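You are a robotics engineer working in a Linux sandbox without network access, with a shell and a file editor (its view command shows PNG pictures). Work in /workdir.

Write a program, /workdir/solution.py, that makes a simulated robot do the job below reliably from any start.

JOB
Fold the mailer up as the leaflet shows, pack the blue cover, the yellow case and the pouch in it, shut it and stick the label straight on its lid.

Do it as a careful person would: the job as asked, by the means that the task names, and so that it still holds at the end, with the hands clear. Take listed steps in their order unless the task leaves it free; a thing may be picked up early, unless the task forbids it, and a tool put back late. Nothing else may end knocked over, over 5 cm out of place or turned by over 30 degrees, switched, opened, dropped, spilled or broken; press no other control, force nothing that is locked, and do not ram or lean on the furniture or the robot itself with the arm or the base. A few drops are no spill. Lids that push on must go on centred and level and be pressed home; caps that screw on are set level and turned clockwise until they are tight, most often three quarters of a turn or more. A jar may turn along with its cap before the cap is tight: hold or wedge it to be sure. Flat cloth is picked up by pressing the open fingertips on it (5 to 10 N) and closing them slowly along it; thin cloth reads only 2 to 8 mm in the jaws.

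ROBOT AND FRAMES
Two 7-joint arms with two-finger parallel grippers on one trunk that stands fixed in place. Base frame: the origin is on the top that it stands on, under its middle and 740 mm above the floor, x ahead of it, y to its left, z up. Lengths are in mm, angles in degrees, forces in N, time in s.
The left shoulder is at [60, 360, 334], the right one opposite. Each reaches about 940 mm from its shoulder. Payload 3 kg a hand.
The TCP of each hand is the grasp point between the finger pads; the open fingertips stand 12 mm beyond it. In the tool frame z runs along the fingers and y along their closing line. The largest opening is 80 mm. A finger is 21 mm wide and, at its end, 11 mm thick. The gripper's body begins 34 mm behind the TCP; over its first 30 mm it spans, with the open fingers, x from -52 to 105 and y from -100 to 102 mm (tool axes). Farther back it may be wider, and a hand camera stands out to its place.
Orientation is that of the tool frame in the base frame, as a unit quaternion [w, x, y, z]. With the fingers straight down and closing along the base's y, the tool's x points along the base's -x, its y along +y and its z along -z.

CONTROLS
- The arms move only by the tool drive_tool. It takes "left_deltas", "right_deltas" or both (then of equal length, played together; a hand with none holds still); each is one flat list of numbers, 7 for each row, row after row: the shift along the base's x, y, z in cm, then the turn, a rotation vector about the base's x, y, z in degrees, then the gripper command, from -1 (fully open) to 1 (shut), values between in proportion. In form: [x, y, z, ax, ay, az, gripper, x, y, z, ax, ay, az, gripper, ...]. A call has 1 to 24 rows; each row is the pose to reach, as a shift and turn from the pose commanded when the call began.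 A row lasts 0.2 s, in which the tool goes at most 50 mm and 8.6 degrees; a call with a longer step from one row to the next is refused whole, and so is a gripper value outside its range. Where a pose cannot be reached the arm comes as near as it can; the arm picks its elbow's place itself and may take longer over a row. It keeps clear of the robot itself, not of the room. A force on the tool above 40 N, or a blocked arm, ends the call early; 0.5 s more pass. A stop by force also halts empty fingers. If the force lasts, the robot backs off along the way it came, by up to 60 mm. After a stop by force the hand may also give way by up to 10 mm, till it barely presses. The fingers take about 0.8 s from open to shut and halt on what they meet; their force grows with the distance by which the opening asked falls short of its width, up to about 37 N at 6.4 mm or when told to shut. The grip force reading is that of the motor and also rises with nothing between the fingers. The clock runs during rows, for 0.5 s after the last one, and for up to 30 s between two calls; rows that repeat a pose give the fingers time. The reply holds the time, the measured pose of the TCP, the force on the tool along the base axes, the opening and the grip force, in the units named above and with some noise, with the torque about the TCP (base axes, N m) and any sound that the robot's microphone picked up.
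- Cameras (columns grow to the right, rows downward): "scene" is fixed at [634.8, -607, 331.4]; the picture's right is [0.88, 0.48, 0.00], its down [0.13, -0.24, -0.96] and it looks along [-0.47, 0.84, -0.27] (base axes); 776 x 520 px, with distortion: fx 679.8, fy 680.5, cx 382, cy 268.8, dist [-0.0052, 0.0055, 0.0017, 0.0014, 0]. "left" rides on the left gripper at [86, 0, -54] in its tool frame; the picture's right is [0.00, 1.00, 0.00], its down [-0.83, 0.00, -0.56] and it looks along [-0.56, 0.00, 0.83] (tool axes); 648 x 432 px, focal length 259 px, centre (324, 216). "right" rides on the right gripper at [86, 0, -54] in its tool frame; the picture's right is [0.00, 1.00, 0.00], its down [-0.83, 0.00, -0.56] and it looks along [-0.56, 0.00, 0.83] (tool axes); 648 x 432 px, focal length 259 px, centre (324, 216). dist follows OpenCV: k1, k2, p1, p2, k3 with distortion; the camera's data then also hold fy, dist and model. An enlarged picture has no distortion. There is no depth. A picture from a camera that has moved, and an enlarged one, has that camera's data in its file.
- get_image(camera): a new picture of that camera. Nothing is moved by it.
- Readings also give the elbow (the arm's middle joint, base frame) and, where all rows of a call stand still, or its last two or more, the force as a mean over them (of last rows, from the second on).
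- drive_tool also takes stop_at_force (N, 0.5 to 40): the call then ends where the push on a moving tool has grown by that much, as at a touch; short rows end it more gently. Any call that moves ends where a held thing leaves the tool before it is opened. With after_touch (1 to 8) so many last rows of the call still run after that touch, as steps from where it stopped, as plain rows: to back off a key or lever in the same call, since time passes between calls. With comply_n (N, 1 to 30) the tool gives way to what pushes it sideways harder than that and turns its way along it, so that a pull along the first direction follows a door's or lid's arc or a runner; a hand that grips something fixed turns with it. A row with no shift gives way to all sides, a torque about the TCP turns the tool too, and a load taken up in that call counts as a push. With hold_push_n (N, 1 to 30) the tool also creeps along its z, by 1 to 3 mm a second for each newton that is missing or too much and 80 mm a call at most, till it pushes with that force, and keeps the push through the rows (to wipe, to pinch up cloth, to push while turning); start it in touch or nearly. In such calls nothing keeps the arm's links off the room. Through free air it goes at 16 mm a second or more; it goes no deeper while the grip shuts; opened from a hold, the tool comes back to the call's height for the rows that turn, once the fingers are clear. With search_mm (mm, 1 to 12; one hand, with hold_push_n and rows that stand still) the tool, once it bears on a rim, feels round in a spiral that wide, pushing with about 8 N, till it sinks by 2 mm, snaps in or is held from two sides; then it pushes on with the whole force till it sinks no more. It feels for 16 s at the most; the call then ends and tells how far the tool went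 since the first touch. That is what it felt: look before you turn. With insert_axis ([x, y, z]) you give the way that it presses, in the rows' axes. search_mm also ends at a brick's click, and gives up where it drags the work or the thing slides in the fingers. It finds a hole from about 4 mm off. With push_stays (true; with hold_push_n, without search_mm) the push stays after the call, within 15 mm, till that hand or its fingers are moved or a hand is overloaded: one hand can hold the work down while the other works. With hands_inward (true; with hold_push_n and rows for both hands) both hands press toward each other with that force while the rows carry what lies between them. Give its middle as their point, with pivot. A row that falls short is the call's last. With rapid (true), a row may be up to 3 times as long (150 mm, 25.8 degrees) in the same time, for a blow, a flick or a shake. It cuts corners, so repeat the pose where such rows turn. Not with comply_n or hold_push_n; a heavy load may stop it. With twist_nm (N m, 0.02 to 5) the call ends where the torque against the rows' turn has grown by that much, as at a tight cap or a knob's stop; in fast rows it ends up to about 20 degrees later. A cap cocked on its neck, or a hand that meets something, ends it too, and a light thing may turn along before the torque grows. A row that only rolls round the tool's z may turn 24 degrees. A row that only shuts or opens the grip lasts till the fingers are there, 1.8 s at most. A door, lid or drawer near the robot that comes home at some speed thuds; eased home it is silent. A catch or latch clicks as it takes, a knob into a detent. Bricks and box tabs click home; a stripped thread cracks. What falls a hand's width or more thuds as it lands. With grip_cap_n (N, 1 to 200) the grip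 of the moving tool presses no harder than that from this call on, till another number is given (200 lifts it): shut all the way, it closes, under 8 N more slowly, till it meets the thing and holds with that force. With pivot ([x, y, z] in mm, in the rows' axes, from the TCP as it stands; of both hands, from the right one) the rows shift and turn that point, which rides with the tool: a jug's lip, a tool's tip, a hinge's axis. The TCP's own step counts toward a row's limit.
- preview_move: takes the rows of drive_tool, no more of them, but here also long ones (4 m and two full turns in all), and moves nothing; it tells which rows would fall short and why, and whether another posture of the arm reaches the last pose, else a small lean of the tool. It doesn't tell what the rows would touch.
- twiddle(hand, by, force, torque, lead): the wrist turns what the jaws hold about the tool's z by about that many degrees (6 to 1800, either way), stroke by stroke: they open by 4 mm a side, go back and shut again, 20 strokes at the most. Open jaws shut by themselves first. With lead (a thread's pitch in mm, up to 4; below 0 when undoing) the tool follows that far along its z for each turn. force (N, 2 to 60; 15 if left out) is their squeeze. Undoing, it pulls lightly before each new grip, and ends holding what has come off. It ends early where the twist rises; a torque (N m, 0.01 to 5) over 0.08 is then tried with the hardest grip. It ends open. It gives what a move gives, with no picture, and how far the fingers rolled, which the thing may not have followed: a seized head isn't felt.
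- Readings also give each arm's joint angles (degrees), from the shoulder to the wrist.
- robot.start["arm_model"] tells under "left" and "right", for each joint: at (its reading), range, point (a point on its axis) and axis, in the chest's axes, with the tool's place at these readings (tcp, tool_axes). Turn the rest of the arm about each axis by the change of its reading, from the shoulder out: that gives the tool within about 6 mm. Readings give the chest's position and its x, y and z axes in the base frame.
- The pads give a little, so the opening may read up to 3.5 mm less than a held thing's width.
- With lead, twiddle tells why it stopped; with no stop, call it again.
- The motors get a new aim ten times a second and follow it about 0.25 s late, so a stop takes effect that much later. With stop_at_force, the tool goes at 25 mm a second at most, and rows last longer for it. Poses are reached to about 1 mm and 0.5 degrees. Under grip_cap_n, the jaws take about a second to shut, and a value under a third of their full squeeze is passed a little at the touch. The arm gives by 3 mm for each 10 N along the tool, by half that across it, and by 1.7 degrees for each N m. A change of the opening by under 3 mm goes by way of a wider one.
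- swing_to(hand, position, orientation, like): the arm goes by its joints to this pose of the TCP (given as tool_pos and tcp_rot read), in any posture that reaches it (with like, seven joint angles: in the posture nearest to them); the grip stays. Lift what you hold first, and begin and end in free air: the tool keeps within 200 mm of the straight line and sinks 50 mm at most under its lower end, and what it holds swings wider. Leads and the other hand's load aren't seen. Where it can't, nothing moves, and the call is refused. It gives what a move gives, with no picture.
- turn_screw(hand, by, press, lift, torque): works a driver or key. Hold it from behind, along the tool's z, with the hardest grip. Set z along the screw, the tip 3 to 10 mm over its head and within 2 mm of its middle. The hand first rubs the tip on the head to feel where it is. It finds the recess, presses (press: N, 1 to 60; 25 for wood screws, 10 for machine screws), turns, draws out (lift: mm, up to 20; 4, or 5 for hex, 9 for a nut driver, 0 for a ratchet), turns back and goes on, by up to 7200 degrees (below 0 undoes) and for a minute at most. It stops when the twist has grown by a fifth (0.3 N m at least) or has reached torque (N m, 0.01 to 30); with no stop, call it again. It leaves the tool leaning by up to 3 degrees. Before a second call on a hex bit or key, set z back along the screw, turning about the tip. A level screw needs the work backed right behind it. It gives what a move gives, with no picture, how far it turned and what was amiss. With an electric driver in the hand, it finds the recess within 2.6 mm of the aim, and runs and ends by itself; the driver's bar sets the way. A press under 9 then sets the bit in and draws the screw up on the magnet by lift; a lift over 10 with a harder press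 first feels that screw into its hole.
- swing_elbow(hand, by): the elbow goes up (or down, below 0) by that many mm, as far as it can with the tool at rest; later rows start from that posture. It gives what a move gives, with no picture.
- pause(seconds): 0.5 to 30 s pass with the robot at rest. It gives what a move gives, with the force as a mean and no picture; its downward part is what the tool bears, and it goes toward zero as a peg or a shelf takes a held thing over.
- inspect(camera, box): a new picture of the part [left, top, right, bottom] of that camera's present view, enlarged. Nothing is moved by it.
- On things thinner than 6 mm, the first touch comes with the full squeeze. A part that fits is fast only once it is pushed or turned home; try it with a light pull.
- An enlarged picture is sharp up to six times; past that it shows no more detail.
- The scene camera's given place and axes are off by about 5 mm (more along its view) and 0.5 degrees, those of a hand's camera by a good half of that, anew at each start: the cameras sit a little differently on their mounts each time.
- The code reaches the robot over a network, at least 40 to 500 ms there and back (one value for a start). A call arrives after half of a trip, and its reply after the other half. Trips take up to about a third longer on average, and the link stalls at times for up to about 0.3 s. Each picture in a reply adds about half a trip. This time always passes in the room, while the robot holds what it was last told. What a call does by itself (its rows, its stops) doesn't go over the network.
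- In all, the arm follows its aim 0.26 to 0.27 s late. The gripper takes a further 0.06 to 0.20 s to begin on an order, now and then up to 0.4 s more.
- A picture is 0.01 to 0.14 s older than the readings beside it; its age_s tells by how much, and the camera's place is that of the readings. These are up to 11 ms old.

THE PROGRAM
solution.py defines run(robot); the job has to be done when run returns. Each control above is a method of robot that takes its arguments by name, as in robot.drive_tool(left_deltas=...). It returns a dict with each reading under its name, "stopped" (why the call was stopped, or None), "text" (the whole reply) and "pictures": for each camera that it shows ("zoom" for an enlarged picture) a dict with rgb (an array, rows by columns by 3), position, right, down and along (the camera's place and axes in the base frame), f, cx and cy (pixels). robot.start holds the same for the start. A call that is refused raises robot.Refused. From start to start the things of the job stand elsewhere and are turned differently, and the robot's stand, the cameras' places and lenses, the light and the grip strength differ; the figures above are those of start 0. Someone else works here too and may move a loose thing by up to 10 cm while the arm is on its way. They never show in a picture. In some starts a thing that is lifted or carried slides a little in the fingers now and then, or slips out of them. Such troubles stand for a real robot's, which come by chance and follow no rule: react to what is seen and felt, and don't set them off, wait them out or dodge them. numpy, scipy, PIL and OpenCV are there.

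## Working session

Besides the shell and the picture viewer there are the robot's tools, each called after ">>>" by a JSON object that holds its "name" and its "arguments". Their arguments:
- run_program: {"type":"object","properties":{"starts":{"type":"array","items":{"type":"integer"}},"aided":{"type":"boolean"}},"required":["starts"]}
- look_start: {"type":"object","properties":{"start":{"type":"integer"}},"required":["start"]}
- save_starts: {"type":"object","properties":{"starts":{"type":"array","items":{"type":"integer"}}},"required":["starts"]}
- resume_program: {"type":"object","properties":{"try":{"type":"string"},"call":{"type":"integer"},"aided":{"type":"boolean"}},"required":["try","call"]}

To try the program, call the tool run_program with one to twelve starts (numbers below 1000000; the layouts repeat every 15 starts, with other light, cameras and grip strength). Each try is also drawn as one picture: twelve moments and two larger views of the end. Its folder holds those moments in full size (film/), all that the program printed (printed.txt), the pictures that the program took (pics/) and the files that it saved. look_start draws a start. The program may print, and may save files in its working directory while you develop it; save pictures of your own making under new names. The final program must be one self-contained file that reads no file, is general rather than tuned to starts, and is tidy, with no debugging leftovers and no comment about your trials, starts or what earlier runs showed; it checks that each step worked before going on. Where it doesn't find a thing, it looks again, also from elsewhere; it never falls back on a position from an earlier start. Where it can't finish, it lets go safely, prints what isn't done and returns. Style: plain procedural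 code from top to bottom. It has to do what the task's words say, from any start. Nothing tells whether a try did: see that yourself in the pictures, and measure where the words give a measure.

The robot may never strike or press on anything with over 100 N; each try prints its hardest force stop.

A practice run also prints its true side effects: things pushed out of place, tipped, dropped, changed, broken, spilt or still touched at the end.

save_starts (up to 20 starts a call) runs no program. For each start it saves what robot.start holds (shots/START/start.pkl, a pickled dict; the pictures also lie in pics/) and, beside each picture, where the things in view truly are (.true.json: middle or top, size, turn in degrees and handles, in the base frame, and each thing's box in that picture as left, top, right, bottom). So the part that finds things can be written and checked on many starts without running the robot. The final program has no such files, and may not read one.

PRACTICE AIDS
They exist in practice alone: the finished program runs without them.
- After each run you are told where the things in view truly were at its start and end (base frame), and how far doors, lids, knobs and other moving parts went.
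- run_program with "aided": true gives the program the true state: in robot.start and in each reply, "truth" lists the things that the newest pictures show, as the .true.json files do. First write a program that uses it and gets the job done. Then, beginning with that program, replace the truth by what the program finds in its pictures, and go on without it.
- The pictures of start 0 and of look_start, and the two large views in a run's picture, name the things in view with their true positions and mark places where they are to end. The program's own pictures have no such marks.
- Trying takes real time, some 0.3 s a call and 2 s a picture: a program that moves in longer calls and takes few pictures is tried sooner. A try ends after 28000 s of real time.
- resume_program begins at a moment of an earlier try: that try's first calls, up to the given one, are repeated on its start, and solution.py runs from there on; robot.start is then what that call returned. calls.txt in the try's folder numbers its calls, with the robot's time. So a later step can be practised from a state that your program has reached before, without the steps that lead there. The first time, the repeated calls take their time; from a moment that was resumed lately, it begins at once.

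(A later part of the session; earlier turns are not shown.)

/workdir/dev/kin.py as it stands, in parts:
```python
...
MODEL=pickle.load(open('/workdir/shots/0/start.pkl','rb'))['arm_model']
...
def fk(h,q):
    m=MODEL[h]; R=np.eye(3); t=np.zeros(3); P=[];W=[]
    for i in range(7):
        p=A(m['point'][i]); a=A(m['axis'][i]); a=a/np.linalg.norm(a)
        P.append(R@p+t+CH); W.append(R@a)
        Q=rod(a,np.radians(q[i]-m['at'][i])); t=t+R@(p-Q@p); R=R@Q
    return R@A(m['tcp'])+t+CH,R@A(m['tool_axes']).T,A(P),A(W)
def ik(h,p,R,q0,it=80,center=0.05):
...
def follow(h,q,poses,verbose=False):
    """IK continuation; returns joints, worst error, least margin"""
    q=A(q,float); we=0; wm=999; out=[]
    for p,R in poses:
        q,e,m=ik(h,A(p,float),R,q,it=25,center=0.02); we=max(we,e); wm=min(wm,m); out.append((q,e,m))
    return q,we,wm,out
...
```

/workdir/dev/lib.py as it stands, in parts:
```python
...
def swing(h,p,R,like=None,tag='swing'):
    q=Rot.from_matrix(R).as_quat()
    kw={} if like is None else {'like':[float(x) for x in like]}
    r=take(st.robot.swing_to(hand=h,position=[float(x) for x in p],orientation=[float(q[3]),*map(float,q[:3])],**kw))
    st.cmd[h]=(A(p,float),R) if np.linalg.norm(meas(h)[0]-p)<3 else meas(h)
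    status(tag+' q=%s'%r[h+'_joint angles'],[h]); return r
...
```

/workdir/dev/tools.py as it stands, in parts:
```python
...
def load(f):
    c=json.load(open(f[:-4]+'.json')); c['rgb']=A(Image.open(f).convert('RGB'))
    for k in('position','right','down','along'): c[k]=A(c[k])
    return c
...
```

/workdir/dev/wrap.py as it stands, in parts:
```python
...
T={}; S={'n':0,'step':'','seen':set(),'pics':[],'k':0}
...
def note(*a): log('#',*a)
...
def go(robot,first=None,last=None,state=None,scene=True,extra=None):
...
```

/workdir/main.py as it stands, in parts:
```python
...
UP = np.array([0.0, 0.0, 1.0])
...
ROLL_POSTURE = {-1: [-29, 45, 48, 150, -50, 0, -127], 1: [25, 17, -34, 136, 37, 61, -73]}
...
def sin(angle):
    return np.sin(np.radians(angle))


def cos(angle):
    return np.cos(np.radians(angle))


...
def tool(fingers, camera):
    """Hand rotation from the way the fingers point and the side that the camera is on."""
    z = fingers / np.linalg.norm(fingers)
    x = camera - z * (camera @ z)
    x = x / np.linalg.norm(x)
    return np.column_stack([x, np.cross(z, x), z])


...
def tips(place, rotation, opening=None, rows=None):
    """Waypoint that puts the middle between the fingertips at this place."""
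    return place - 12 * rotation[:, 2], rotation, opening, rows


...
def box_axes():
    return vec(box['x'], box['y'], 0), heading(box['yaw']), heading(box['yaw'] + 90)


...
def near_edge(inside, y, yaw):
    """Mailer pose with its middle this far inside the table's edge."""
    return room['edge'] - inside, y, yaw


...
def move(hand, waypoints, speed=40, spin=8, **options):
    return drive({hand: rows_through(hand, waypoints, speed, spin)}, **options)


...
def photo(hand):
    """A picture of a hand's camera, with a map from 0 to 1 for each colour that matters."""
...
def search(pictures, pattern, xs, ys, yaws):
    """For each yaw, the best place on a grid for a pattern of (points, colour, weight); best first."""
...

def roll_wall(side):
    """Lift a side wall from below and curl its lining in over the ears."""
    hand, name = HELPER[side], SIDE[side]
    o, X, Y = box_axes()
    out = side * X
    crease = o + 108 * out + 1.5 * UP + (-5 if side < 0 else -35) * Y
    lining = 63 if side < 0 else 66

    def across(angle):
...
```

```bash
cd /workdir && for s in 1 2 3 4 5 6 8 9 10 11 13 14; do echo "-- $s"; awk '/done fold_ears-1/{f=1} f&&/roll_wall:(891|892|894|895|896)/{print} /latch_wall/{if(f)exit}' runs/064_start$s/log.txt | sed -E 's/!STOP.*measured one/STOP/; s/roll_wall//' | head -5 | cut -c1-130; done
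```

```text
-- 1
[104 t238] :891 |l F1,1,8 |R 474,28,-36 F-0,-0,-0 w49.7   M347,256,118 f89 b77 lfe87 
[105 t243] :892 |l F-1,2,9 |R 407,154,79 F0,-4,-0 w49.1   M347,256,118 f89 lfe90 lbe92 lw90 lr26 ll13 
[106 t245] :894 |l F-0,2,9 |R 397,172,71 F0,-1,3 w49.7   M346,256,118 f89 b74 lfe90 lbe99 lw90 lr63 ll13 
[107 t248] :895 |l F-1,1,8 |R 394,180,44 F-0,1,7 w42.0   M347,256,118 tilt1 f90 b75 lfe89 lbe92 lw90 lr40 ll96 
[108 t250] :896 |l F0,-1,8 |R 397,175,44 F-1,6,5 w31.5   M347,255,118 tilt1 f90 b75 lfe89 lbe89 lw89 lr35 ll110 
-- 2
[105 t223] :891 |R 525,28,-37 F-0,-1,-0 w50.0   M399,255,118 tilt2 f90 b74 lfe88 lw6 lr9 ll13 
[106 t228] :892 |R 457,155,81 F0,0,2 w50.3   M398,255,118 tilt2 f90 lfe89 lbe86 lw82 lr27 ll33 
[107 t230] :894 |R 449,172,71 F1,-1,2 w50.2   M398,255,118 tilt2 f90 b74 lfe90 lbe94 lw90 lr44 ll35 
[108 t233] :895 |R 444,180,45 F0,-2,10 w43.5   M397,255,118 tilt3 f91 b74 lfe90 lbe93 lw90 lr39 ll95 
[109 t234] :896 |R 447,174,44 F-2,3,9 w34.2   M398,254,118 tilt2 f91 b74 lfe89 lbe89 lw89 lr32 ll109 
-- 3
[103 t220] :891 |l F0,1,10 |R 473,28,-35 F2,-1,0 w49.8   M348,255,118 f89 b65 lfe86 
[104 t225] :892 |l F-0,2,8 |R 406,156,80 F1,-3,0 w49.5   M347,255,118 f89 lfe90 lbe93 lw90 lr28 ll12 
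[105 t227] :894 |l F-1,2,8 |R 397,174,72 F-0,-4,5 w50.1   M347,255,118 f89 b65 lfe90 lbe99 lw90 lr54 ll24 
[106 t230] :895 |l F1,2,7 |R 394,183,54 F-2,-10,28 w46.0   M347,256,118 tilt1 f90 b65 lfe100 lbe92 lw90 lr21 ll101 
[107 t231] :896 |l F0,-0,7 |R 395,181,53 F-3,9,22 w44.4   M347,256,118 tilt2 f91 b65 lfe89 lbe89 lw89 lr16 ll108 
-- 4
[112 t244] :891 |R 517,29,-36 F-0,-0,-0 w50.4   M394,258,118 f89 b57 
[113 t250] :892 |R 452,157,80 F1,-3,0 w49.9   M394,258,117 f89 lfe90 lbe93 lw90 lr27 ll13 
[114 t251] :894 |l F-1,4,-1 |R 443,175,72 F1,-3,4 w50.2   M393,259,117 f89 b58 lfe92 lbe97 lw90 lr44 ll34 
[115 t254] :895 |R 441,187,64 F0,-0,2 w59.8 STOP   M394,259,118 f88 b60 lfe89 lbe92 lw90 lr21 ll87 
[122 t266] :891 |R 517,29,-36 F0,0,0 w49.4   M394,258,117 f88 b60 lw38 lr14 ll39 
-- 5
[105 t245] :891 |l F-3,6,1 |R 475,26,-35 F2,-7,-1 w49.0   M347,257,118 f89 b74 lfe87 
[106 t251] :892 |R 406,156,80 F1,-2,-0 w49.4   M347,256,118 f89 lfe90 lbe91 lw90 lr21 ll21 
[107 t252] :894 |R 396,173,71 F1,-3,3 w50.3   M347,256,118 f89 b73 lfe90 lbe98 lw90 lr57 ll21 
[108 t255] :895 |R 394,181,46 F1,-4,11 w43.4   M347,256,118 tilt2 f90 b74 lfe90 lbe93 lw90 lr38 ll95 
[109 t257] :896 |R 396,176,46 F0,3,9 w35.5   M347,255,118 tilt2 f90 b74 lfe89 lbe89 lw89 lr31 ll108 
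-- 6
[106 t235] :891 |l F-2,4,0 |R 475,25,-36 F2,-5,-0 w49.6   M345,256,118 f88 b76 rbe-4 
[107 t240] :892 |R 406,154,80 F0,-3,-0 w49.6   M345,255,118 f88 lfe90 lbe92 lw90 lr26 ll12 
[108 t242] :894 |R 397,172,71 F1,-1,2 w50.0   M345,254,118 f88 lfe90 lbe98 lw90 lr64 ll13 
[109 t245] :895 |R 393,178,41 F1,-1,2 w40.6   M346,254,118 f88 b76 lfe89 lbe92 lw90 lr44 ll96 
[110 t248] :896 |R 396,172,42 F0,-2,6 w27.4   M346,254,118 f88 b77 lfe89 lbe89 lw89 lr41 ll111 
-- 8
[98 t218] :891 |R 471,27,-36 F0,-1,-1 w49.8   M347,256,118 tilt1 f89 b78 lfe86 
[99 t223] :892 |l F-2,3,1 |R 405,156,80 F1,-3,-0 w49.7   M346,256,118 tilt1 f89 lfe90 lbe92 lw90 lr29 ll12 
[100 t224] :894 |R 396,174,70 F2,-2,2 w49.7   M346,256,118 f89 b76 lfe90 lbe98 lw90 lr64 ll13 
[101 t227] :895 |R 393,181,45 F0,-0,0 w41.2 (left tool)   M346,257,118 f89 b77 lfe89 lbe92 lw89 lr50 ll86 
[102 t230] :896 |R 396,175,44 F0,-1,6 w26.1   M345,258,117 tilt1 f89 b78 lfe89 lbe90 lw89 lr45 ll108 
-- 9
[104 t214] :891 |R 469,28,-35 F0,-1,-0 w50.0   M344,255,118 f89 b75 lfe87 
[105 t220] :892 |R 402,155,78 F2,-4,-0 w50.0   M344,256,118 f89 lfe90 lbe92 lw90 lr28 ll13 
[106 t221] :894 |R 392,173,71 F0,-1,2 w50.6   M343,256,117 f89 b74 lfe90 lbe100 lw90 lr64 ll13 
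[107 t224] :895 |R 391,180,47 F-0,0,3 w42.1 (left tool)   M344,256,118 tilt1 f89 b75 lfe89 lbe90 lw89 lr38 ll96 
[108 t226] :896 |R 394,175,46 F-1,5,12 w30.7   M344,256,118 tilt1 f90 b75 lfe89 lbe89 lw89 lr34 ll110 
-- 10
[103 t227] :891 |R 471,29,-35 F0,-2,-0 w50.4   M346,257,118 f89 b66 lfe88 
[104 t232] :892 |R 405,158,80 F1,-3,0 w49.9   M346,257,117 tilt1 f89 lfe90 lbe93 lw90 lr29 ll12 
[105 t234] :894 |R 396,176,72 F1,-3,4 w50.5   M345,258,117 f89 b67 lfe91 lbe99 lw90 lr55 ll22 
[106 t238] :895 |l F-2,4,-1 |R 392,184,52 F-1,-6,24 w44.5   M345,258,117 tilt1 f89 b67 lfe99 lbe91 lw90 lr20 ll105 
[107 t239] :896 |R 394,182,52 F-2,7,22 w43.4   M346,257,117 tilt1 f90 b67 lfe89 lbe89 lw89 lr19 ll108 
-- 11
[97 t208] :891 |R 473,28,-36 F0,-0,0 w50.2   M347,255,118 tilt1 f90 b76 lfe86 
[98 t213] :892 |l F-2,2,4 |R 404,153,78 F1,-3,0 w49.8   M346,256,118 tilt1 f90 lfe91 lbe92 lw90 lr27 ll12 
[99 t215] :894 |l F-1,2,5 |R 394,173,70 F1,-1,2 w49.9   M346,256,118 tilt1 f90 b75 lfe90 lbe99 lw90 lr64 ll13 
[100 t218] :895 |l F-0,2,4 |R 392,179,40 F-1,-1,4 w41.3   M346,256,118 tilt1 f90 b76 lfe89 lbe92 lw90 lr43 ll97 
[101 t220] :896 |l F-1,2,5 |R 394,172,41 F0,3,5 w28.2   M346,256,118 tilt1 f90 b77 lfe89 lbe89 lw89 lr40 ll111 
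-- 13
[96 t226] :891 |R 472,28,-36 F-1,-1,-0 w49.8   M347,256,118 tilt1 f90 b76 lfe88 
[97 t231] :892 |l F-1,2,4 |R 405,155,80 F1,-3,-1 w49.6   M345,257,118 tilt1 f90 lfe91 lbe92 lw90 lr25 ll13 
[98 t233] :894 |l F-1,2,4 |R 396,173,72 F1,-1,4 w50.2   M345,257,118 tilt1 f90 b75 lfe90 lbe98 lw90 lr61 ll13 
[99 t236] :895 |l F-1,2,5 |R 392,181,44 F0,1,4 w42.3   M345,257,118 tilt2 f91 b75 lfe89 lbe92 lw90 lr43 ll93 
[100 t238] :896 |l F-1,3,4 |R 396,175,44 F-1,0,6 w29.1   M346,257,118 tilt2 f90 b76 lfe89 lbe89 lw89 lr37 ll111 
-- 14
[103 t253] :891 |l F0,0,8 |R 473,28,-36 F1,-1,-1 w49.6   M347,255,118 f89 b66 lfe86 
[104 t259] :892 |l F-1,2,8 |R 407,157,81 F1,-4,0 w49.4   M346,256,118 f89 lfe90 lbe93 lw90 lr28 ll12 
[105 t260] :894 |l F-1,3,7 |R 398,175,72 F1,-4,3 w49.9   M346,256,118 f89 b66 lfe91 lbe99 lw90 lr54 ll24 
[106 t264] :895 |l F1,2,6 |R 394,183,52 F-2,-9,26 w45.5   M346,256,118 tilt2 f90 b66 lfe100 lbe92 lw90 lr20 ll104 
[107 t266] :896 |l F1,0,6 |R 395,182,52 F-2,9,20 w44.5   M346,256,118 tilt2 f91 b66 lfe89 lbe89 lw89 lr17 ll108 
```

```bash
cd /workdir && for s in 3 4 10 14 8 6; do echo "-- $s"; python3 - $s <<'EOF'
import re,sys
last=None
for l in open('/workdir/runs/064_start%s/log.txt'%sys.argv[1]):
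    if 'roll_wall:892' in l: break
    g=re.search(r' b(\d+)',l)
    if l[0]=='[' and g and int(l[1:].split()[0].strip(']'))>55:
        b=int(g[1])
        if last is None or abs(b-last)>1: print(l.rstrip()[:150])
        last=b
EOF
done
```

```text
-- 3
[56 t118] raise_back_wall:800 |l F0,8,24 |R 324,73,199 F0,0,0 w0.0   M323,335,-179 b78 l-13
[68 t139] raise_front_wall:812 |L 417,398,57 F0,0,1 w3.0   M324,334,-178 f87 b74 l-13
[94 t197] fold_ear:843 |l F-2,2,9 |R 347,136,48 F2,-6,-0 w40.0   M344,255,116 f89 b88 lfe86 lbe115
[98 t209] fold_ears:858 |l F-0,3,8 |R 436,87,151 F1,1,0 w39.7   M347,256,118 f89 b77 lfe86 lbe80
[101 t217] roll_wall:889 swing |l F-1,-0,9 |R 486,1,99 F0,-1,0 w39.7 q-40,70,68,125,-41,35,-158   M348,255,118 f89 b65 lfe86
-- 4
[57 t110] raise_back_wall:793 |l F-0,6,22 |R 435,42,26 F3,-12,1 w0.2   M368,336,-180 b3 l6 t2
[58 t114] raise_back_wall:795 |l F-2,4,25 |R 400,285,220 F-0,-1,1 w0.2   M366,335,179 b80 l21 t2
[59 t117] raise_back_wall:796 |l F-2,4,23 |R 359,266,54 F-0,-2,1 w0.2   M366,335,179 b96 l8
[60 t120] raise_back_wall:797 |l F-0,9,23 |R 361,306,46 F1,-19,13 w0.2   M368,338,-179 b138 l-30 lbe-6 rbe-6
[62 t134] raise_back_wall:799 |l F-1,9,24 |R 358,145,52 F1,-0,-0 w0.2   M368,338,-179 b78 l-14
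[75 t158] raise_front_wall:812 |L 462,398,57 F0,1,1 w3.0   M368,335,-179 tilt1 f87 b75 l-14
[78 t169] raise_front_wall:815 |L 506,199,43 F-0,0,-0 w2.9   M383,253,111 f49 b72 l-14
[102 t219] fold_ear:843 |l F-2,2,9 |R 395,136,49 F2,-6,-1 w40.1   M392,256,116 f89 b86 lfe86 lbe112
[110 t241] roll_wall:889 swing |R 532,2,99 F0,0,0 w40.1 q-37,73,69,116,-40,41,-161   M395,258,118 f89 b57
-- 10
[56 t122] raise_back_wall:800 |l F-0,8,22 |R 326,77,201 F-0,-1,0 w0.1   M325,337,-179 b78 l-14
[68 t143] raise_front_wall:812 |L 420,400,58 F0,-0,4 w2.8   M326,336,-178 tilt1 f87 b75 l-14 lfe2
[71 t153] raise_front_wall:815 |L 459,200,43 F-0,1,1 w2.7   M335,254,112 tilt1 f50 b73 l-14
[93 t201] fold_ear:843 |l F-3,4,6 |R 347,136,48 F2,-6,-1 w40.3   M344,255,116 f89 b89 lfe88 lbe114
[94 t203] fold_ear:844 |l F-1,6,5 |R 346,135,48 F1,-7,-1 w16.3 (left tool)   M346,257,117 tilt1 f89 b86 lfe88 lbe132
[101 t223] roll_wall:889 swing |R 484,3,99 F0,1,0 w40.5 q-39,69,68,125,-41,35,-157   M346,256,118 tilt1 f89 b66 lfe88
-- 14
[56 t135] raise_back_wall:800 |l F-1,9,23 |R 322,76,201 F0,1,-1 w0.0   M323,336,-178 b79 l-14
[68 t160] raise_front_wall:812 |L 417,399,57 F-0,-1,2 w2.9   M323,335,-178 f88 b76 l-14
[94 t226] fold_ear:843 |l F-2,3,9 |R 345,136,48 F3,-6,-1 w40.4   M342,255,116 f89 b89 lfe86 lbe115
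[95 t229] fold_ear:844 |l F-2,6,8 |R 344,136,48 F1,-7,-1 w14.6   M344,257,117 tilt1 f90 b87 lfe86 lbe136
[98 t241] fold_ears:858 |l F-0,4,8 |R 434,88,151 F-0,-0,0 w39.7   M346,256,118 f89 b78 lfe86 lbe79
[101 t249] roll_wall:889 swing |l F0,1,8 |R 487,2,99 F-0,-0,0 w39.7 q-39,70,68,124,-41,36,-158   M347,255,118 f89 b66 lfe86
-- 8
[56] look right pinch_corner:741   M322,338,-179 b78 l-14
[61 t133] raise_front_wall:812 |L 416,399,58 F-0,0,2 w2.5   M322,336,-178 tilt1 f87 b75 l-14
[88 t193] fold_ear:843 |l F-2,2,9 |R 350,134,50 F2,-5,0 w40.3   M345,254,117 f89 b87 lfe86 lbe111
[96 t214] roll_wall:889 swing |R 486,1,99 F-1,-0,0 w39.9 q-40,70,68,125,-42,36,-158   M347,256,118 f89 b78
-- 6
[56 t123] raise_back_wall:800 |l F-1,8,25 |R 325,78,200 F-1,-1,0 w0.3   M323,335,-178 b79 l-15 rbe-4
[68 t145] raise_front_wall:812 |L 417,397,57 F1,-1,6 w2.6   M323,334,-178 f88 b76 l-15 lbe-4
[71 t156] raise_front_wall:815 |L 458,198,44 F-1,-0,1 w2.6   M333,252,112 tilt1 f50 b74 l-15 lbe-4
[93 t203] fold_ear:843 |l F-2,4,5 |R 346,135,49 F2,-6,-0 w40.5   M342,255,116 f89 b90 lfe87 lbe114
[94 t206] fold_ear:844 |l F-2,8,5 |R 345,134,48 F1,-8,-1 w12.3   M345,257,117 f90 b88 lfe87 lbe140 lwg-4
[97 t217] fold_ears:858 |l F1,0,4 |R 434,86,151 F0,1,-0 w40.2   M346,254,118 f89 b80 lfe87 lbe84 rbe-4
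[103 t229] back_off:1255 |R 316,-32,174 F0,0,1 w79.9   M346,254,118 f88 b77 l-14 rbe-4
```

```bash
cd /workdir && grep 'done fold_ears1' runs/064_start9/log.txt runs/064_start2/log.txt | cut -c1-120; grep -A1 'done fold_ears1' runs/064_start9/log.txt | tail -1 | cut -c1-60; sed -n 145,150p runs/064_start9/calls.txt; cat > dev/x_roll.py <<'EOF'
import numpy as np, wrap, cv2
def exp(bias=-3,upto=86):
  def f(m):
    side=1; hand='left'; UP=m.UP; cos,sin=m.cos,m.sin
    o, X, Y = m.box_axes(); out = side * X
    crease = o + (108+bias) * out + 1.5 * UP + -35 * Y; lining=66
    across=lambda a: out*cos(a)+UP*sin(a)
    leading=lambda place,pitch: m.tips(place + 34.2 * across(pitch - 90), m.tool(-across(pitch), side * Y), 50)
    def lift(angle):
        curl = np.interp(angle, [0, 10, 30, 60, 85], [0, 8, 20, 38, 54])
        pitch = np.interp(angle, [0, 40], [38, 44])
        end = (crease + 63.5 * across(angle) + 6.5 * across(angle + curl / 2) - 1.5 * across(angle + curl + 90)
               + np.interp(angle, [10, 60], [lining, 56]) * across(angle + curl))
        return leading(end - 19 * across(max(angle + curl, pitch + 19)), pitch)
    m.swing(hand, leading(crease + 150 * out + 110 * UP, 50), m.ROLL_POSTURE[side])
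    m.move(hand, [leading(crease + 150 * out - 23 * UP, 38)], speed=20)
    m.photo(hand)
    for a in (0,5,10,15,20,30,40,50,60,70,85):
        if a>upto: break
        m.move(hand,[lift(a)],speed=10); wrap.note('angle',a,[wrap.T['mailer right '+k]['now'] for k in('outer wall','wall top','inner wall')])
        m.photo(hand)
    raise SystemExit
  return f
EOF
cat > solution.py <<'EOF'
import sys; sys.path.insert(0,'/workdir/dev')
import wrap, x_roll
def run(robot):
    try: wrap.go(robot,first='fold_wall1',last='fold_wall1',state='064_start9',extra=x_roll.exp(-2),scene=False)
    except (SystemExit,RuntimeError) as e: print(e)
EOF
python3 -c "
import pickle; d=pickle.load(open('runs/064_start9/state_fold_wall1.pkl','rb')); print(d['n'])"
```

```text
runs/064_start9/log.txt:# done fold_ears1 from 120 t318 M302,138,55 f83 lfe89 lbe89 lw89 lr81 ll97 rfe88 rbe80 
runs/064_start2/log.txt:# done fold_ears1 from 123 t337 M355,140,55 f83 lfe89 lbe89 lw89 lr81 ll97 rfe86 rbe77 
[148 t323] roll_wall:889 swing |L 497,356,98 F0,-0,1 w39.6 q
145 318.3 s drive_tool
146 318.4 s get_image
147 318.5 s get_image
148 323.0 s swing_to
149 325.0 s drive_tool
150 326.1 s drive_tool
147
```

>>> {"name": "resume_program", "arguments": {"try": "064_start9", "call": 147, "aided": true}}

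```text
start 9: the program ran to its end; ended at 337 s after 25 calls; force stops 0; side effects: none; picture: runs/065_start9/film.png
truly, at the start (base frame, mm): mailer middle [244.0, 242.0, 2.0], turned 92.0 degrees; blue cover middle [112.0, -153.0, 14.0], turned 89.0 degrees; mailer inside top [240.0, 242.0, 3.0], turned 92.0 degrees; yellow case middle [189.0, -154.0, 14.0], turned 89.0 degrees; pouch middle [262.0, -155.0, 14.0], turned 89.0 degrees; label middle [241.0, 575.0, 75.0], turned 90.0 degrees; mailer right front ear middle [327.0, 377.0, 2.0], turned to -0.0 degrees (shut 90.0, open 0.0); label feeder middle [203.0, 575.0, 38.0], turned 90.0 degrees; mailer left front ear middle [338.0, 115.0, 2.0], turned to -0.0 degrees (shut 90.0, open 0.0); mailer right inner wall middle [235.0, 451.0, 2.0], turned to 0.0 degrees (shut 90.0, open 0.0); mailer right wall top middle [236.0, 417.0, 2.0], turned to 0.0 degrees (shut 90.0, open 0.0); mailer right outer wall middle [238.0, 382.0, 2.0], turned to -0.0 degrees (shut 90.0, open 0.0); mailer front wall middle [334.0, 246.0, 2.0], turned to -0.0 degrees (shut 90.0, open 0.0); mailer left wall top middle [251.0, 68.0, 2.0], turned to 0.0 degrees (shut 90.0, open 0.0); mailer left outer wall middle [249.0, 103.0, 2.0], turned to -0.0 degrees (shut 90.0, open 0.0); mailer left inner wall middle [252.0, 34.0, 2.0], turned to 0.0 degrees (shut 90.0, open 0.0)
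truly, at the end (base frame, mm): mailer middle [218.0, 129.0, 2.0], turned 56.0 degrees; blue cover middle [112.0, -153.0, 14.0], turned 89.0 degrees; mailer inside top [215.0, 132.0, 3.0], turned 56.0 degrees; yellow case middle [189.0, -154.0, 14.0], turned 89.0 degrees; pouch middle [262.0, -155.0, 14.0], turned 89.0 degrees; label middle [241.0, 575.0, 75.0], turned 90.0 degrees; mailer front wall middle [286.0, 83.0, 22.0], turned to 41.5 degrees (shut 90.0, open 0.0); mailer right front ear middle [359.0, 191.0, 21.0], turned to -0.1 degrees (shut 90.0, open 0.0); mailer left front ear middle [211.0, 6.0, 41.0], turned to 87.3 degrees (shut 90.0, open 0.0); mailer right wall top middle [317.0, 274.0, 2.0], turned to 0.0 degrees (shut 90.0, open 0.0); mailer right outer wall middle [297.0, 245.0, 2.0], turned to 0.0 degrees (shut 90.0, open 0.0); mailer right inner wall middle [336.0, 302.0, 2.0], turned to 0.0 degrees (shut 90.0, open 0.0); mailer left inner wall middle [150.0, 31.0, 69.0], turned to 69.9 degrees (shut 90.0, open 0.0); mailer left outer wall middle [146.0, 24.0, 26.0], turned to 51.3 degrees (shut 90.0, open 0.0); mailer left wall top middle [134.0, 7.0, 54.0], turned to 36.3 degrees (shut 90.0, open 0.0); mailer right back ear middle [235.0, 276.0, 30.0], turned to -0.8 degrees (shut 90.0, open 0.0)
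truly, parts that move: mailer right front ear turns from 90 (shut) to 0 (open) degrees: -0 at the start, -0.2 to -0 on the way, -0.1 at the end; mailer left front ear turns from 90 (shut) to 0 (open) degrees: -0 at the start, -0 to 148.1 on the way, 87.3 at the end; mailer right inner wall turns from 90 (shut) to 0 (open) degrees: 0 at the start, 0 to 0 on the way, 0 at the end; mailer right wall top turns from 90 (shut) to 0 (open) degrees: 0 at the start, 0 to 0.1 on the way, 0 at the end; mailer right outer wall turns from 90 (shut) to 0 (open) degrees: -0 at the start, -0 to 1 on the way, 0 at the end; mailer front wall turns from 90 (shut) to 0 (open) degrees: -0 at the start, -0.4 to 91.5 on the way, 41.5 at the end; mailer left wall top turns from 90 (shut) to 0 (open) degrees: 0 at the start, 0 to 69 on the way, 36.3 at the end; mailer left outer wall turns from 90 (shut) to 0 (open) degrees: -0 at the start, -0.2 to 90.4 on the way, 51.3 at the end
```

```bash
cd /workdir; python3 -c "
import pickle; d=pickle.load(open('runs/064_start11/state_fold_wall1.pkl','rb')); print(d['n'])"; sed -i "s/064_start9/064_start11/" solution.py; sed -i "s/^    o, X, Y = m.box_axes(); out/    m.look_at_mailer('left'); o, X, Y = m.box_axes(); out/" dev/x_roll.py; sed -n 1,60p dev/kin.py
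```

```text
141
import numpy as np, pickle
from scipy.spatial.transform import Rotation as Rot
A=np.array
MODEL=pickle.load(open('/workdir/shots/0/start.pkl','rb'))['arm_model']
CH=A([0,0,334.])
def rod(a,t):
    K=A([[0,-a[2],a[1]],[a[2],0,-a[0]],[-a[1],a[0],0]]); return np.eye(3)+np.sin(t)*K+(1-np.cos(t))*K@K
def fk(h,q):
    m=MODEL[h]; R=np.eye(3); t=np.zeros(3); P=[];W=[]
    for i in range(7):
        p=A(m['point'][i]); a=A(m['axis'][i]); a=a/np.linalg.norm(a)
        P.append(R@p+t+CH); W.append(R@a)
        Q=rod(a,np.radians(q[i]-m['at'][i])); t=t+R@(p-Q@p); R=R@Q
    return R@A(m['tcp'])+t+CH,R@A(m['tool_axes']).T,A(P),A(W)
def ik(h,p,R,q0,it=80,center=0.05):
    rg=A(MODEL[h]['range']); q=A(q0,float); mid=rg.mean(1); half=(rg[:,1]-rg[:,0])/2
    for k in range(it):
        t,Q,P,W=fk(h,q)
        e=np.r_[(p-t)/300,Rot.from_matrix(R@Q.T).as_rotvec()]
        J=np.vstack([np.cross(W,t-P).T/300,W.T])
        Ji=J.T@np.linalg.inv(J@J.T+1e-4*np.eye(6))
        u=(q-mid)/half
        d=Ji@e-(np.eye(7)-Ji@J)@(center*u**3*(k<it-10)*3)
        d*=min(1,0.3/max(1e-9,abs(d).max()))
        q=np.clip(q+np.degrees(d),rg[:,0],rg[:,1])
        if center==0 and np.linalg.norm(e)<1e-4: break
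    t,Q,P,W=fk(h,q)
    err=np.linalg.norm(p-t)+np.degrees(Rot.from_matrix(R@Q.T).magnitude())*3
    return q,err,np.minimum(q-rg[:,0],rg[:,1]-q).min()
def solutions(h,p,R,n=12,seed=0):
    rg=A(MODEL[h]['range']); r=np.random.default_rng(seed); out=[]
    for k in range(n):
        q0=A([r.uniform(-60,100),r.uniform(-30,60),r.uniform(-40,40),r.uniform(80,160),r.uniform(-120,120),r.uniform(0,150),r.uniform(-190,100)])
        q,e,m=ik(h,A(p,float),R,q0)
        if e<1 and not any(abs(q-o[0]).max()<25 for o in out): out.append((np.round(q),round(m)))
    return sorted(out,key=lambda o:-o[1])
def follow(h,q,poses,verbose=False):
    """IK continuation; returns joints, worst error, least margin"""
    q=A(q,float); we=0; wm=999; out=[]
    for p,R in poses:
        q,e,m=ik(h,A(p,float),R,q,it=25,center=0.02); we=max(we,e); wm=min(wm,m); out.append((q,e,m))
    return q,we,wm,out
class Fake:
    """kinematic stand-in for the robot: reports reach trouble only"""
    class Refused(Exception): pass
    def __init__(s,ql=None,qr=None,truth=None):
        s.q={'left':A(ql if ql is not None else [-34.8,-31,4.3,160.4,2.8,50.5,-33.]),'right':A(qr if qr is not None else [39.5,26.2,4.2,93.5,-2.1,60.4,44.4])}
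        s.c={h:fk(h,s.q[h])[:2] for h in s.q}; s.w={'left':80,'right':80}; s.truth=truth or []; s.start=s.reply()
    def reply(s,**x):
        r={'time':0,'text':'','stopped':None,'truth':s.truth,**x}
        for h in s.q:
            p,R=s.c[h]; qq=Rot.from_matrix(R).as_quat()
            r.update({h+'_tool_pos':p.tolist(),h+'_tcp_rot':[qq[3],*qq[:3]],h+'_wrist_force':[0,0,0],h+'_moment':[0,0,0],h+'_width':s.w[h],h+'_gripper_force':0,h+'_joint angles':s.q[h].round().tolist()})
        return r
    def drive_tool(s,**k):
        x={}
        for h in s.q:
            d=k.get(h+'_deltas')
            if not d: continue
            d=A(d).reshape(-1,7); p0,R0=s.c[h]
```

>>> {"name": "resume_program", "arguments": {"try": "064_start11", "call": 141, "aided": true}}

```text
start 11: the program ran to its end; ended at 331 s after 26 calls; force stops 0; side effects: order box front is still touched; order box right inner is still touched; picture: runs/066_start11/film.png
truly, at the start (base frame, mm): mailer middle [254.0, 264.0, 2.0], turned 91.0 degrees; blue cover middle [135.0, -120.0, 14.0], turned 88.0 degrees; mailer inside top [250.0, 263.0, 3.0], turned 91.0 degrees; yellow case middle [212.0, -122.0, 14.0], turned 88.0 degrees; pouch middle [285.0, -124.0, 14.0], turned 88.0 degrees; label middle [233.0, 601.0, 75.0], turned 101.0 degrees; mailer right front ear middle [341.0, 397.0, 2.0], turned to -0.0 degrees (shut 90.0, open 0.0); mailer right inner wall middle [250.0, 473.0, 2.0], turned to 0.0 degrees (shut 90.0, open 0.0); mailer right wall top middle [251.0, 438.0, 2.0], turned to 0.0 degrees (shut 90.0, open 0.0); mailer right outer wall middle [251.0, 403.0, 2.0], turned to -0.0 degrees (shut 90.0, open 0.0); mailer front wall middle [345.0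, 265.0, 2.0], turned to -0.0 degrees (shut 90.0, open 0.0); label feeder middle [196.0, 594.0, 38.0], turned 101.0 degrees; mailer left front ear middle [346.0, 134.0, 2.0], turned to -0.0 degrees (shut 90.0, open 0.0); mailer right back ear middle [162.0, 393.0, 2.0], turned to 0.0 degrees (shut 90.0, open 0.0)
truly, at the end (base frame, mm): mailer middle [315.0, 145.0, 2.0], turned 61.0 degrees; blue cover middle [135.0, -120.0, 14.0], turned 88.0 degrees; yellow case middle [212.0, -122.0, 14.0], turned 88.0 degrees; pouch middle [285.0, -124.0, 14.0], turned 88.0 degrees; mailer right wall top middle [370.0, 244.0, 67.0], turned to 48.9 degrees (shut 90.0, open 0.0); mailer left front ear middle [295.0, 36.0, 34.0], turned to 89.5 degrees (shut 90.0, open 0.0); mailer right inner wall middle [357.0, 220.0, 88.0], turned to 10.4 degrees (shut 90.0, open 0.0); mailer right front ear middle [396.0, 217.0, 34.0], turned to 95.1 degrees (shut 90.0, open 0.0); mailer right outer wall middle [369.0, 243.0, 33.0], turned to 83.3 degrees (shut 90.0, open 0.0); mailer left inner wall middle [266.0, 56.0, 35.0], turned to 98.4 degrees (shut 90.0, open 0.0); mailer left wall top middle [264.0, 53.0, 65.0], turned to 80.8 degrees (shut 90.0, open 0.0); mailer left outer wall middle [262.0, 50.0, 33.0], turned to 89.6 degrees (shut 90.0, open 0.0); mailer front wall middle [369.0, 115.0, 33.0], turned to 85.2 degrees (shut 90.0, open 0.0); mailer right back ear middle [335.0, 254.0, 34.0], turned to 88.5 degrees (shut 90.0, open 0.0); mailer left back ear middle [233.0, 70.0, 34.0], turned to 89.5 degrees (shut 90.0, open 0.0); mailer right lid wing middle [299.0, 291.0, 119.0], turned to -0.5 degrees (shut 90.0, open 0.0)
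truly, parts that move: mailer right front ear turns from 90 (shut) to 0 (open) degrees: -0 at the start, -0 to 161 on the way, 95.1 at the end; mailer right inner wall turns from 90 (shut) to 0 (open) degrees: 0 at the start, -1.9 to 13.9 on the way, 10.4 at the end; mailer right wall top turns from 90 (shut) to 0 (open) degrees: 0 at the start, -1.8 to 48.9 on the way, 48.9 at the end; mailer right outer wall turns from 90 (shut) to 0 (open) degrees: -0 at the start, -0.1 to 83.3 on the way, 83.3 at the end; mailer front wall turns from 90 (shut) to 0 (open) degrees: -0 at the start, -0.8 to 90.3 on the way, 85.2 at the end; mailer left front ear turns from 90 (shut) to 0 (open) degrees: -0 at the start, -0 to 150 on the way, 89.5 at the end; mailer right back ear turns from 90 (shut) to 0 (open) degrees: 0 at the start, -12.3 to 145.5 on the way, 88.5 at the end; mailer back wall turns from 90 (shut) to 0 (open) degrees: -0 at the start, -0 to 140.8 on the way, 85.2 at the end
```

```bash
cd /workdir; d=$(ls -d runs/066*); grep -v 'look left' $d/log.txt | sed -E 's/ (lfe|lbe|lw|lr|ll|f8|b8)[0-9]+//g' | cut -c1-140; ls $d/pics | grep left.png | tail -14 | tr '\n' ' '
```

```text
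#  OFF [142]  seen 0.3s mailer x312.2(-3.8) y145.1(+0.1) yaw60.5(-0.5)
[143 t315]  swing |L 486,380,98 F-0,0,0 w40.0 q16,23,-29,130,42,69,-73   M316,145,61 
[144 t317]  |L 483,379,-40 F-0,0,-0 w50.1   M316,145,61 
[146 t319]  |L 474,357,-34 F1,4,0 w49.8 |r F-1,-2,4   M315,144,61 l-15 rfe95 
# angle 0 [0.0, -1.8, -1.9]
[148 t320]  |L 473,356,-18 F3,4,1 w49.8 |r F-2,-5,6   M315,144,61 rfe95 rbe85 rw3 rr2 
# angle 5 [3.0, 2.2, 2.0]
[150 t321]  |L 471,353,-1 F3,3,0 w49.8 |r F-1,-4,0   M315,144,61 rfe95 rbe85 rw6 rr6 rl6 
# angle 10 [6.1, 6.7, 6.4]
[152 t322]  |L 469,348,14 F1,3,1 w50.0 |r F-2,-6,7   M315,144,61 rfe95 rbe85 rw8 rr11 rl10 
# angle 15 [8.4, 11.0, 10.5]
[154 t323]  |L 465,344,26 F2,2,2 w50.0 |r F-3,-6,8   M315,144,61 rfe95 rbe85 rw11 rr13 rl13 
# angle 20 [11.9, 13.8, 13.1]
[156 t324]  |L 457,328,51 F1,2,2 w50.0 |r F-2,-4,0   M315,144,61 rfe95 rbe85 rw22 rr23 rl13 
# angle 30 [22.1, 23.2, 13.9]
[158 t326]  |L 446,309,68 F1,2,1 w50.0 |r F-1,-4,1   M315,144,61 rfe95 rbe85 rw32 rr33 rl13 
# angle 40 [32.1, 33.6, 13.9]
[160 t327]  |L 437,291,78 F0,0,2 w50.0   M315,145,61 rfe95 rbe85 rw42 rr40 rl12 
# angle 50 [42.5, 40.7, 12.2]
[162 t328]  |L 425,274,83 F1,0,1 w50.0   M315,145,61 rfe95 rbe85 rw52 rr44 rl11 
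# angle 60 [52.4, 44.9, 11.9]
[164 t330]  |L 414,254,86 F0,2,1 w50.0   M315,145,61 rfe95 rbe85 rw65 rr45 rl11 
# angle 70 [65.5, 45.2, 11.2]
[166 t331]  |L 399,228,80 F-0,-0,4 w50.2 |r F-2,-2,4   M315,145,61 l-15 rfe95 rbe88 rw82 rr48 rl10 
# angle 85 [82.8, 48.9, 10.4]
173_left.png 176_left.png 178_left.png 180_left.png 182_left.png 184_left.png 186_left.png 188_left.png 190_left.png 192_left.png 194_left.png 197_left.png 199_left.png 
```

```bash
cd /workdir && python3 - <<'EOF'
import cv2,glob,numpy as np
fs=sorted(glob.glob('runs/066_start11/pics/*left.png'))[-12:]
ims=[cv2.resize(cv2.imread(f)[170:360,150:480],None,fx=1.3,fy=1.3,interpolation=cv2.INTER_CUBIC) for f in fs]
cv2.imwrite('/tmp/a.png',np.vstack([np.hstack(ims[i:i+3]) for i in range(0,12,3)]))
EOF
```

```text
(no output)
```

View /tmp/a.png

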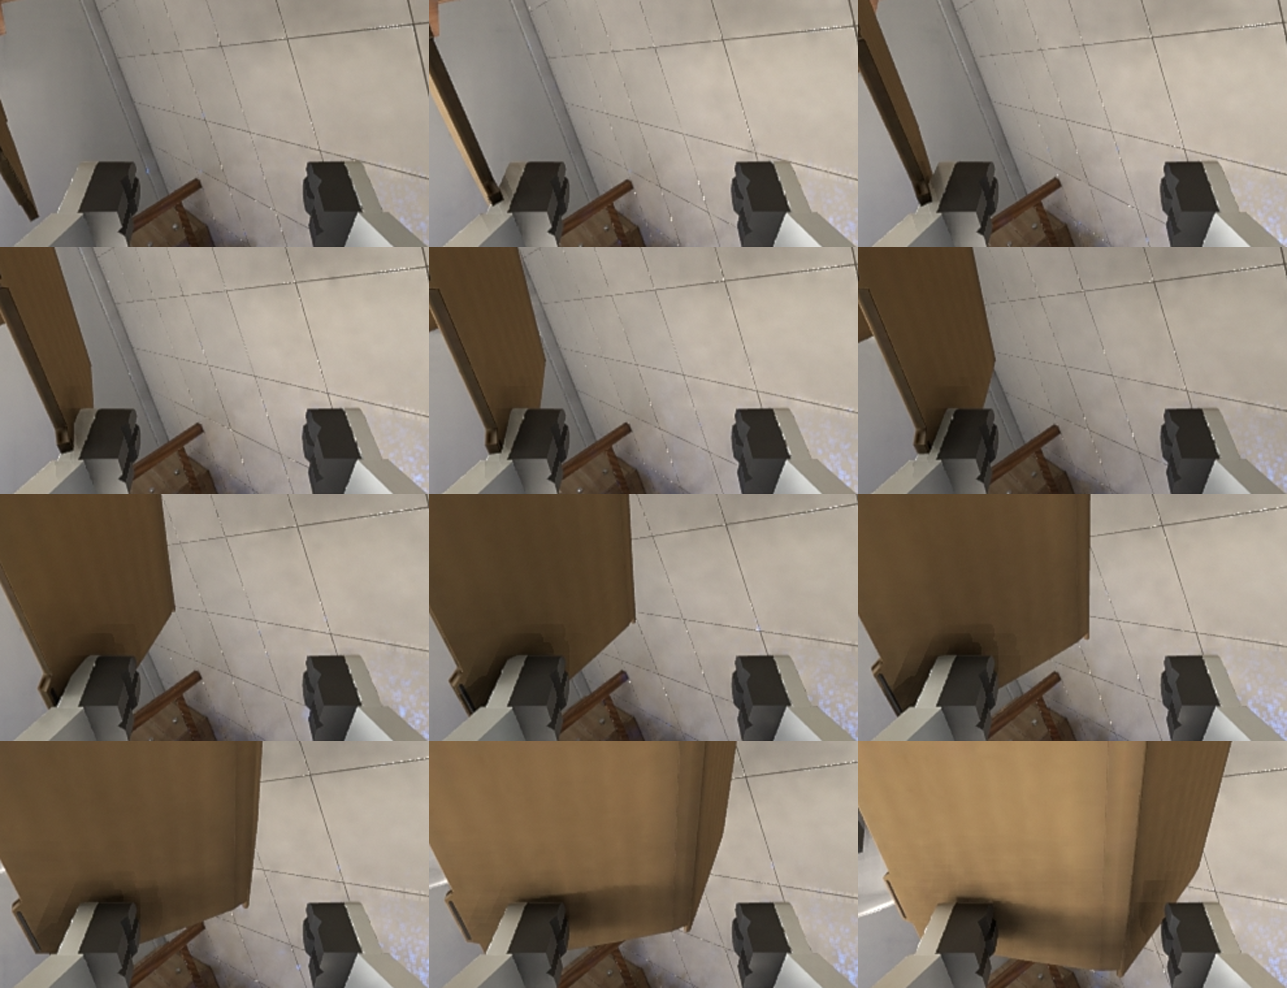

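```bash
cd /workdir && cat > /tmp/h.py <<'EOF'
import re,glob,numpy as np,pickle,sys
for side,step,hand in((-1,'fold_ears-1','R'),(1,'fold_ears1','L')):
  for d in sorted(glob.glob('/workdir/runs/064*')):
    ls=[pickle.load(open(f,'rb')) for f in sorted(glob.glob(d+'/look_*.pkl'))]; ls=[l for l in ls if l['step']==step and l.get('found') and 'x' in l['true']]
    if not ls: continue
    s=''
    for l in ls[-2:]:
        t=l['true']; f=l['found']; out=side*np.array([np.cos(np.radians(t['yaw'])),np.sin(np.radians(t['yaw']))])
        s+=' est_out %+.1f'%((np.array([f['x']-t['x'],f['y']-t['y']]))@out)
    txt=open(d+'/log.txt').read().split('done '+step)[1]
    g=re.search(r'roll_wall:891.*?\|%s (-?\d+),(-?\d+),(-?\d+) F(\S+).*?M(\d+),(\d+),(\d+)'%hand,txt); e=re.search(r'roll_wall:892.*',txt)
    p=np.array([int(g[1]),int(g[2])]); r=(p-[t['x'],t['y']])@out-108
    print(side,d[-7:],s,'TCP r %.1f z %s F %s'%(r,g[3],g[4]),' '.join(re.findall(r' (%s[wrl]-?\d+)'%('l' if side<0 else 'r'),e[0])))
EOF
python3 /tmp/h.py
```

```text
-1 _start1  est_out -0.3 est_out +0.2 TCP r 152.9 z -36 F -0,-0,-0 lw90 lr26 ll13
-1 start10  est_out -1.2 est_out -3.4 TCP r 151.0 z -35 F 0,-2,-0 lw90 lr29 ll12
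-1 start11  est_out -0.1 est_out -2.0 TCP r 151.6 z -36 F 0,-0,0 lw90 lr27 ll12
-1 start13  est_out -1.2 est_out -1.8 TCP r 152.0 z -36 F -1,-1,-0 lw90 lr25 ll13
-1 start14  est_out -1.1 est_out -1.3 TCP r 152.9 z -36 F 1,-1,-1 lw90 lr28 ll12
-1 _start2  est_out -2.2 est_out -2.4 TCP r 150.7 z -37 F -0,-1,-0 lw82 lr27 ll33
-1 _start3  est_out -0.6 est_out -1.0 TCP r 152.5 z -35 F 2,-1,0 lw90 lr28 ll12
-1 _start4  est_out +0.1 est_out -1.6 TCP r 151.9 z -36 F -0,-0,-0 lw90 lr27 ll13
-1 _start5  est_out -2.2 est_out -2.5 TCP r 153.8 z -35 F 2,-7,-1 lw90 lr21 ll21
-1 _start6  est_out -0.2 est_out -1.6 TCP r 154.8 z -36 F 2,-5,-0 lw90 lr26 ll12
-1 _start8  est_out -0.2 est_out -1.7 TCP r 152.4 z -36 F 0,-1,-1 lw90 lr29 ll12
-1 _start9  est_out -0.6 est_out -0.8 TCP r 152.0 z -35 F 0,-1,-0 lw90 lr28 ll13
1 _start1  est_out -0.5 est_out -0.1 TCP r 157.9 z -35 F 2,4,-1 rw71 rr72 rl-45
1 start10  est_out -0.5 est_out -1.0 TCP r 154.9 z -35 F -0,0,-1 rw90 rr28 rl13
1 start11  est_out -0.5 est_out -0.9 TCP r 156.4 z -34 F -0,0,0 rw90 rr28 rl11
1 start13  est_out +0.7 est_out +1.0 TCP r 158.6 z -36 F 1,3,0 rw80 rr49 rl11
1 start14  est_out -0.9 est_out -1.9 TCP r 153.8 z -35 F -1,0,1 rw90 rr28 rl12
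1 _start2  est_out +0.7 est_out +0.3 TCP r 158.3 z -35 F 2,3,-0 rw63 rr71 rl9
1 _start5  est_out +0.4 est_out -0.9 TCP r 154.7 z -36 F -0,0,-0 rw90 rr28 rl13
1 _start6  est_out +1.0 est_out -2.3 TCP r 154.7 z -35 F -1,1,0 rw90 rr29 rl12
1 _start8  est_out -4.1 est_out -2.6 TCP r 153.9 z -35 F 0,2,0 rw90 rr29 rl12
1 _start9  est_out -1.3 est_out -1.9 TCP r 156.6 z -35 F 4,6,0 rw73 rr70 rl-44
```

```bash
cd /workdir
cat > /tmp/k2.py <<'EOF'
import sys; sys.path.insert(0,'/workdir/dev')
import kin, looks as L, numpy as np
m=L.m; UP=m.UP; cos,sin=m.cos,m.sin
print(kin.MODEL['right']['range'])
def path(side,edge,p0):
    m.room['edge']=edge; m.box.update(dict(zip(('x','y','yaw'),m.near_edge(2,255,118) if side<0 else m.near_edge(45,140,55))))
    o,X,Y=m.box_axes(); out=side*X; crease=o+108*out+1.5*UP+(-5 if side<0 else -35)*Y
    across=lambda a: out*cos(a)+UP*sin(a)
    lead=lambda pl,p: m.tips(pl+34.2*across(p-90),m.tool(-across(p),side*Y))[:2]
    P=[lead(crease+200*out+250*UP,50),lead(crease+175*out+110*UP,40),lead(crease+150*out-24*UP,p0)]
    for a in range(-10,105,10): P.append(lead(crease+np.interp(a,[0,40,60,80,104],[126,119,111,104,97])*across(a),np.interp(a,[30,90],[p0,44])))
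    for h,p,op in((45,55,50),(40,72,50),(27,90,42)):
        P.append(m.tips(crease+2.5*out+h*UP-op/2*across(p-90),m.tool(-across(p),side*Y))[:2])
    return P
for side,h,q0 in((-1,'right',[-36,60,66,127,-36,32,-158]),(1,'left',[20,21,-29,131,39,64,-72])):
  for edge in(350,398):
    for p0 in(22,30):
        P=path(side,edge,p0); q,e,mm=kin.ik(h,*P[0],q0); q,we,wm,out=kin.follow(h,q,P)
        print(side,edge,p0,'err %.1f margin %.0f'%(we,wm))
        if edge==350 and p0==22:
            for (p,R),(q,e,mg) in list(zip(P,out))[::2]: t,Q,PP,W=kin.fk(h,q); print('   ',p.round(),q.round(),round(e,1),round(mg),'elbow',PP[3].round(),'wrist',PP[5].round())
EOF
python3 /tmp/k2.py
```

```text
[[-164.0, 164.0], [-99.0, 99.0], [-164.0, 164.0], [6.0, 174.0], [-164.0, 164.0], [-33.0, 179.0], [-209.0, 119.0]]
-1 350 22 err 0.0 margin 0
    [513. -45. 239.] [ -53.   62.   85.  125.  -29.   51. -161.] 0.0 37 elbow [ 297. -535.  475.] wrist [ 512. -220.  379.]
    [485.   8. -50.] [ -39.   99.   59.  108.  -23.   38. -195.] 0.0 0 elbow [ 342. -498.  243.] wrist [ 496. -194.   49.]
    [474.  30. -26.] [ -37.   96.   60.  112.  -21.   35. -193.] 0.0 3 elbow [ 349. -491.  258.] wrist [ 484. -173.   70.]
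    [468.  39.  16.] [ -38.   93.   62.  116.  -21.   33. -189.] 0.0 6 elbow [ 352. -496.  279.] wrist [ 479. -166.  107.]
    [458.  59.  52.] [ -36.   88.   64.  120.  -23.   29. -182.] 0.0 11 elbow [ 360. -486.  310.] wrist [ 467. -146.  145.]
    [443.  88.  75.] [ -30.   81.   65.  122.  -28.   25. -171.] 0.0 18 elbow [ 372. -456.  351.] wrist [ 451. -113.  176.]
    [426. 118.  86.] [ -23.   74.   64.  121.  -33.   22. -160.] 0.0 25 elbow [ 377. -415.  387.] wrist [437. -77. 197.]
    [410. 148.  82.] [ -17.   71.   62.  119.  -36.   20. -153.] 0.0 28 elbow [ 380. -379.  398.] wrist [424. -44. 197.]
    [395. 178.  61.] [   8.   53.   48.  111.  -41.   29. -132.] 0.0 46 elbow [ 334. -261.  482.] wrist [403.  38. 237.]
-1 350 30 err 0.0 margin 5
-1 398 22 err 0.0 margin 0
-1 398 30 err 0.0 margin 5
1 350 22 err 0.0 margin 15
    [530. 400. 239.] [ 14.  13. -31. 117.  30.  86. -64.] 0.0 57 elbow [209. 366. 625.] wrist [540. 481. 448.]
    [495. 351. -50.] [ -0.  59. -16. 100.  48.  92. -83.] 0.0 40 elbow [372. 382. 427.] wrist [578. 487. 109.]
    [482. 331. -26.] [  0.  53. -13. 107.  47.  90. -82.] 0.0 46 elbow [362. 379. 458.] wrist [563. 469. 133.]
    [475. 322.  16.] [  0.  46. -13. 112.  46.  90. -80.] 0.0 53 elbow [344. 378. 495.] wrist [554. 462. 174.]
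    [463. 304.  52.] [  3.  37. -12. 121.  46.  85. -78.] 0.0 53 elbow [315. 366. 538.] wrist [533. 437. 220.]
    [444. 277.  75.] [  8.  27. -12. 131.  47.  76. -75.] 0.0 43 elbow [275. 350. 579.] wrist [498. 395. 260.]
    [424. 249.  86.] [ 13.  19. -11. 139.  48.  66. -72.] 0.0 35 elbow [238. 337. 607.] wrist [461. 350. 283.]
    [404. 221.  82.] [ 16.  16.  -9. 144.  51.  59. -70.] 0.0 30 elbow [221. 327. 616.] wrist [432. 313. 285.]
    [386. 194.  61.] [ 31.  10.  -4. 155.  48.  25. -54.] 0.0 19 elbow [181. 295. 630.] wrist [341. 220. 280.]
1 350 30 err 0.0 margin 15
1 398 22 err 0.0 margin 22
1 398 30 err 0.0 margin 22
```

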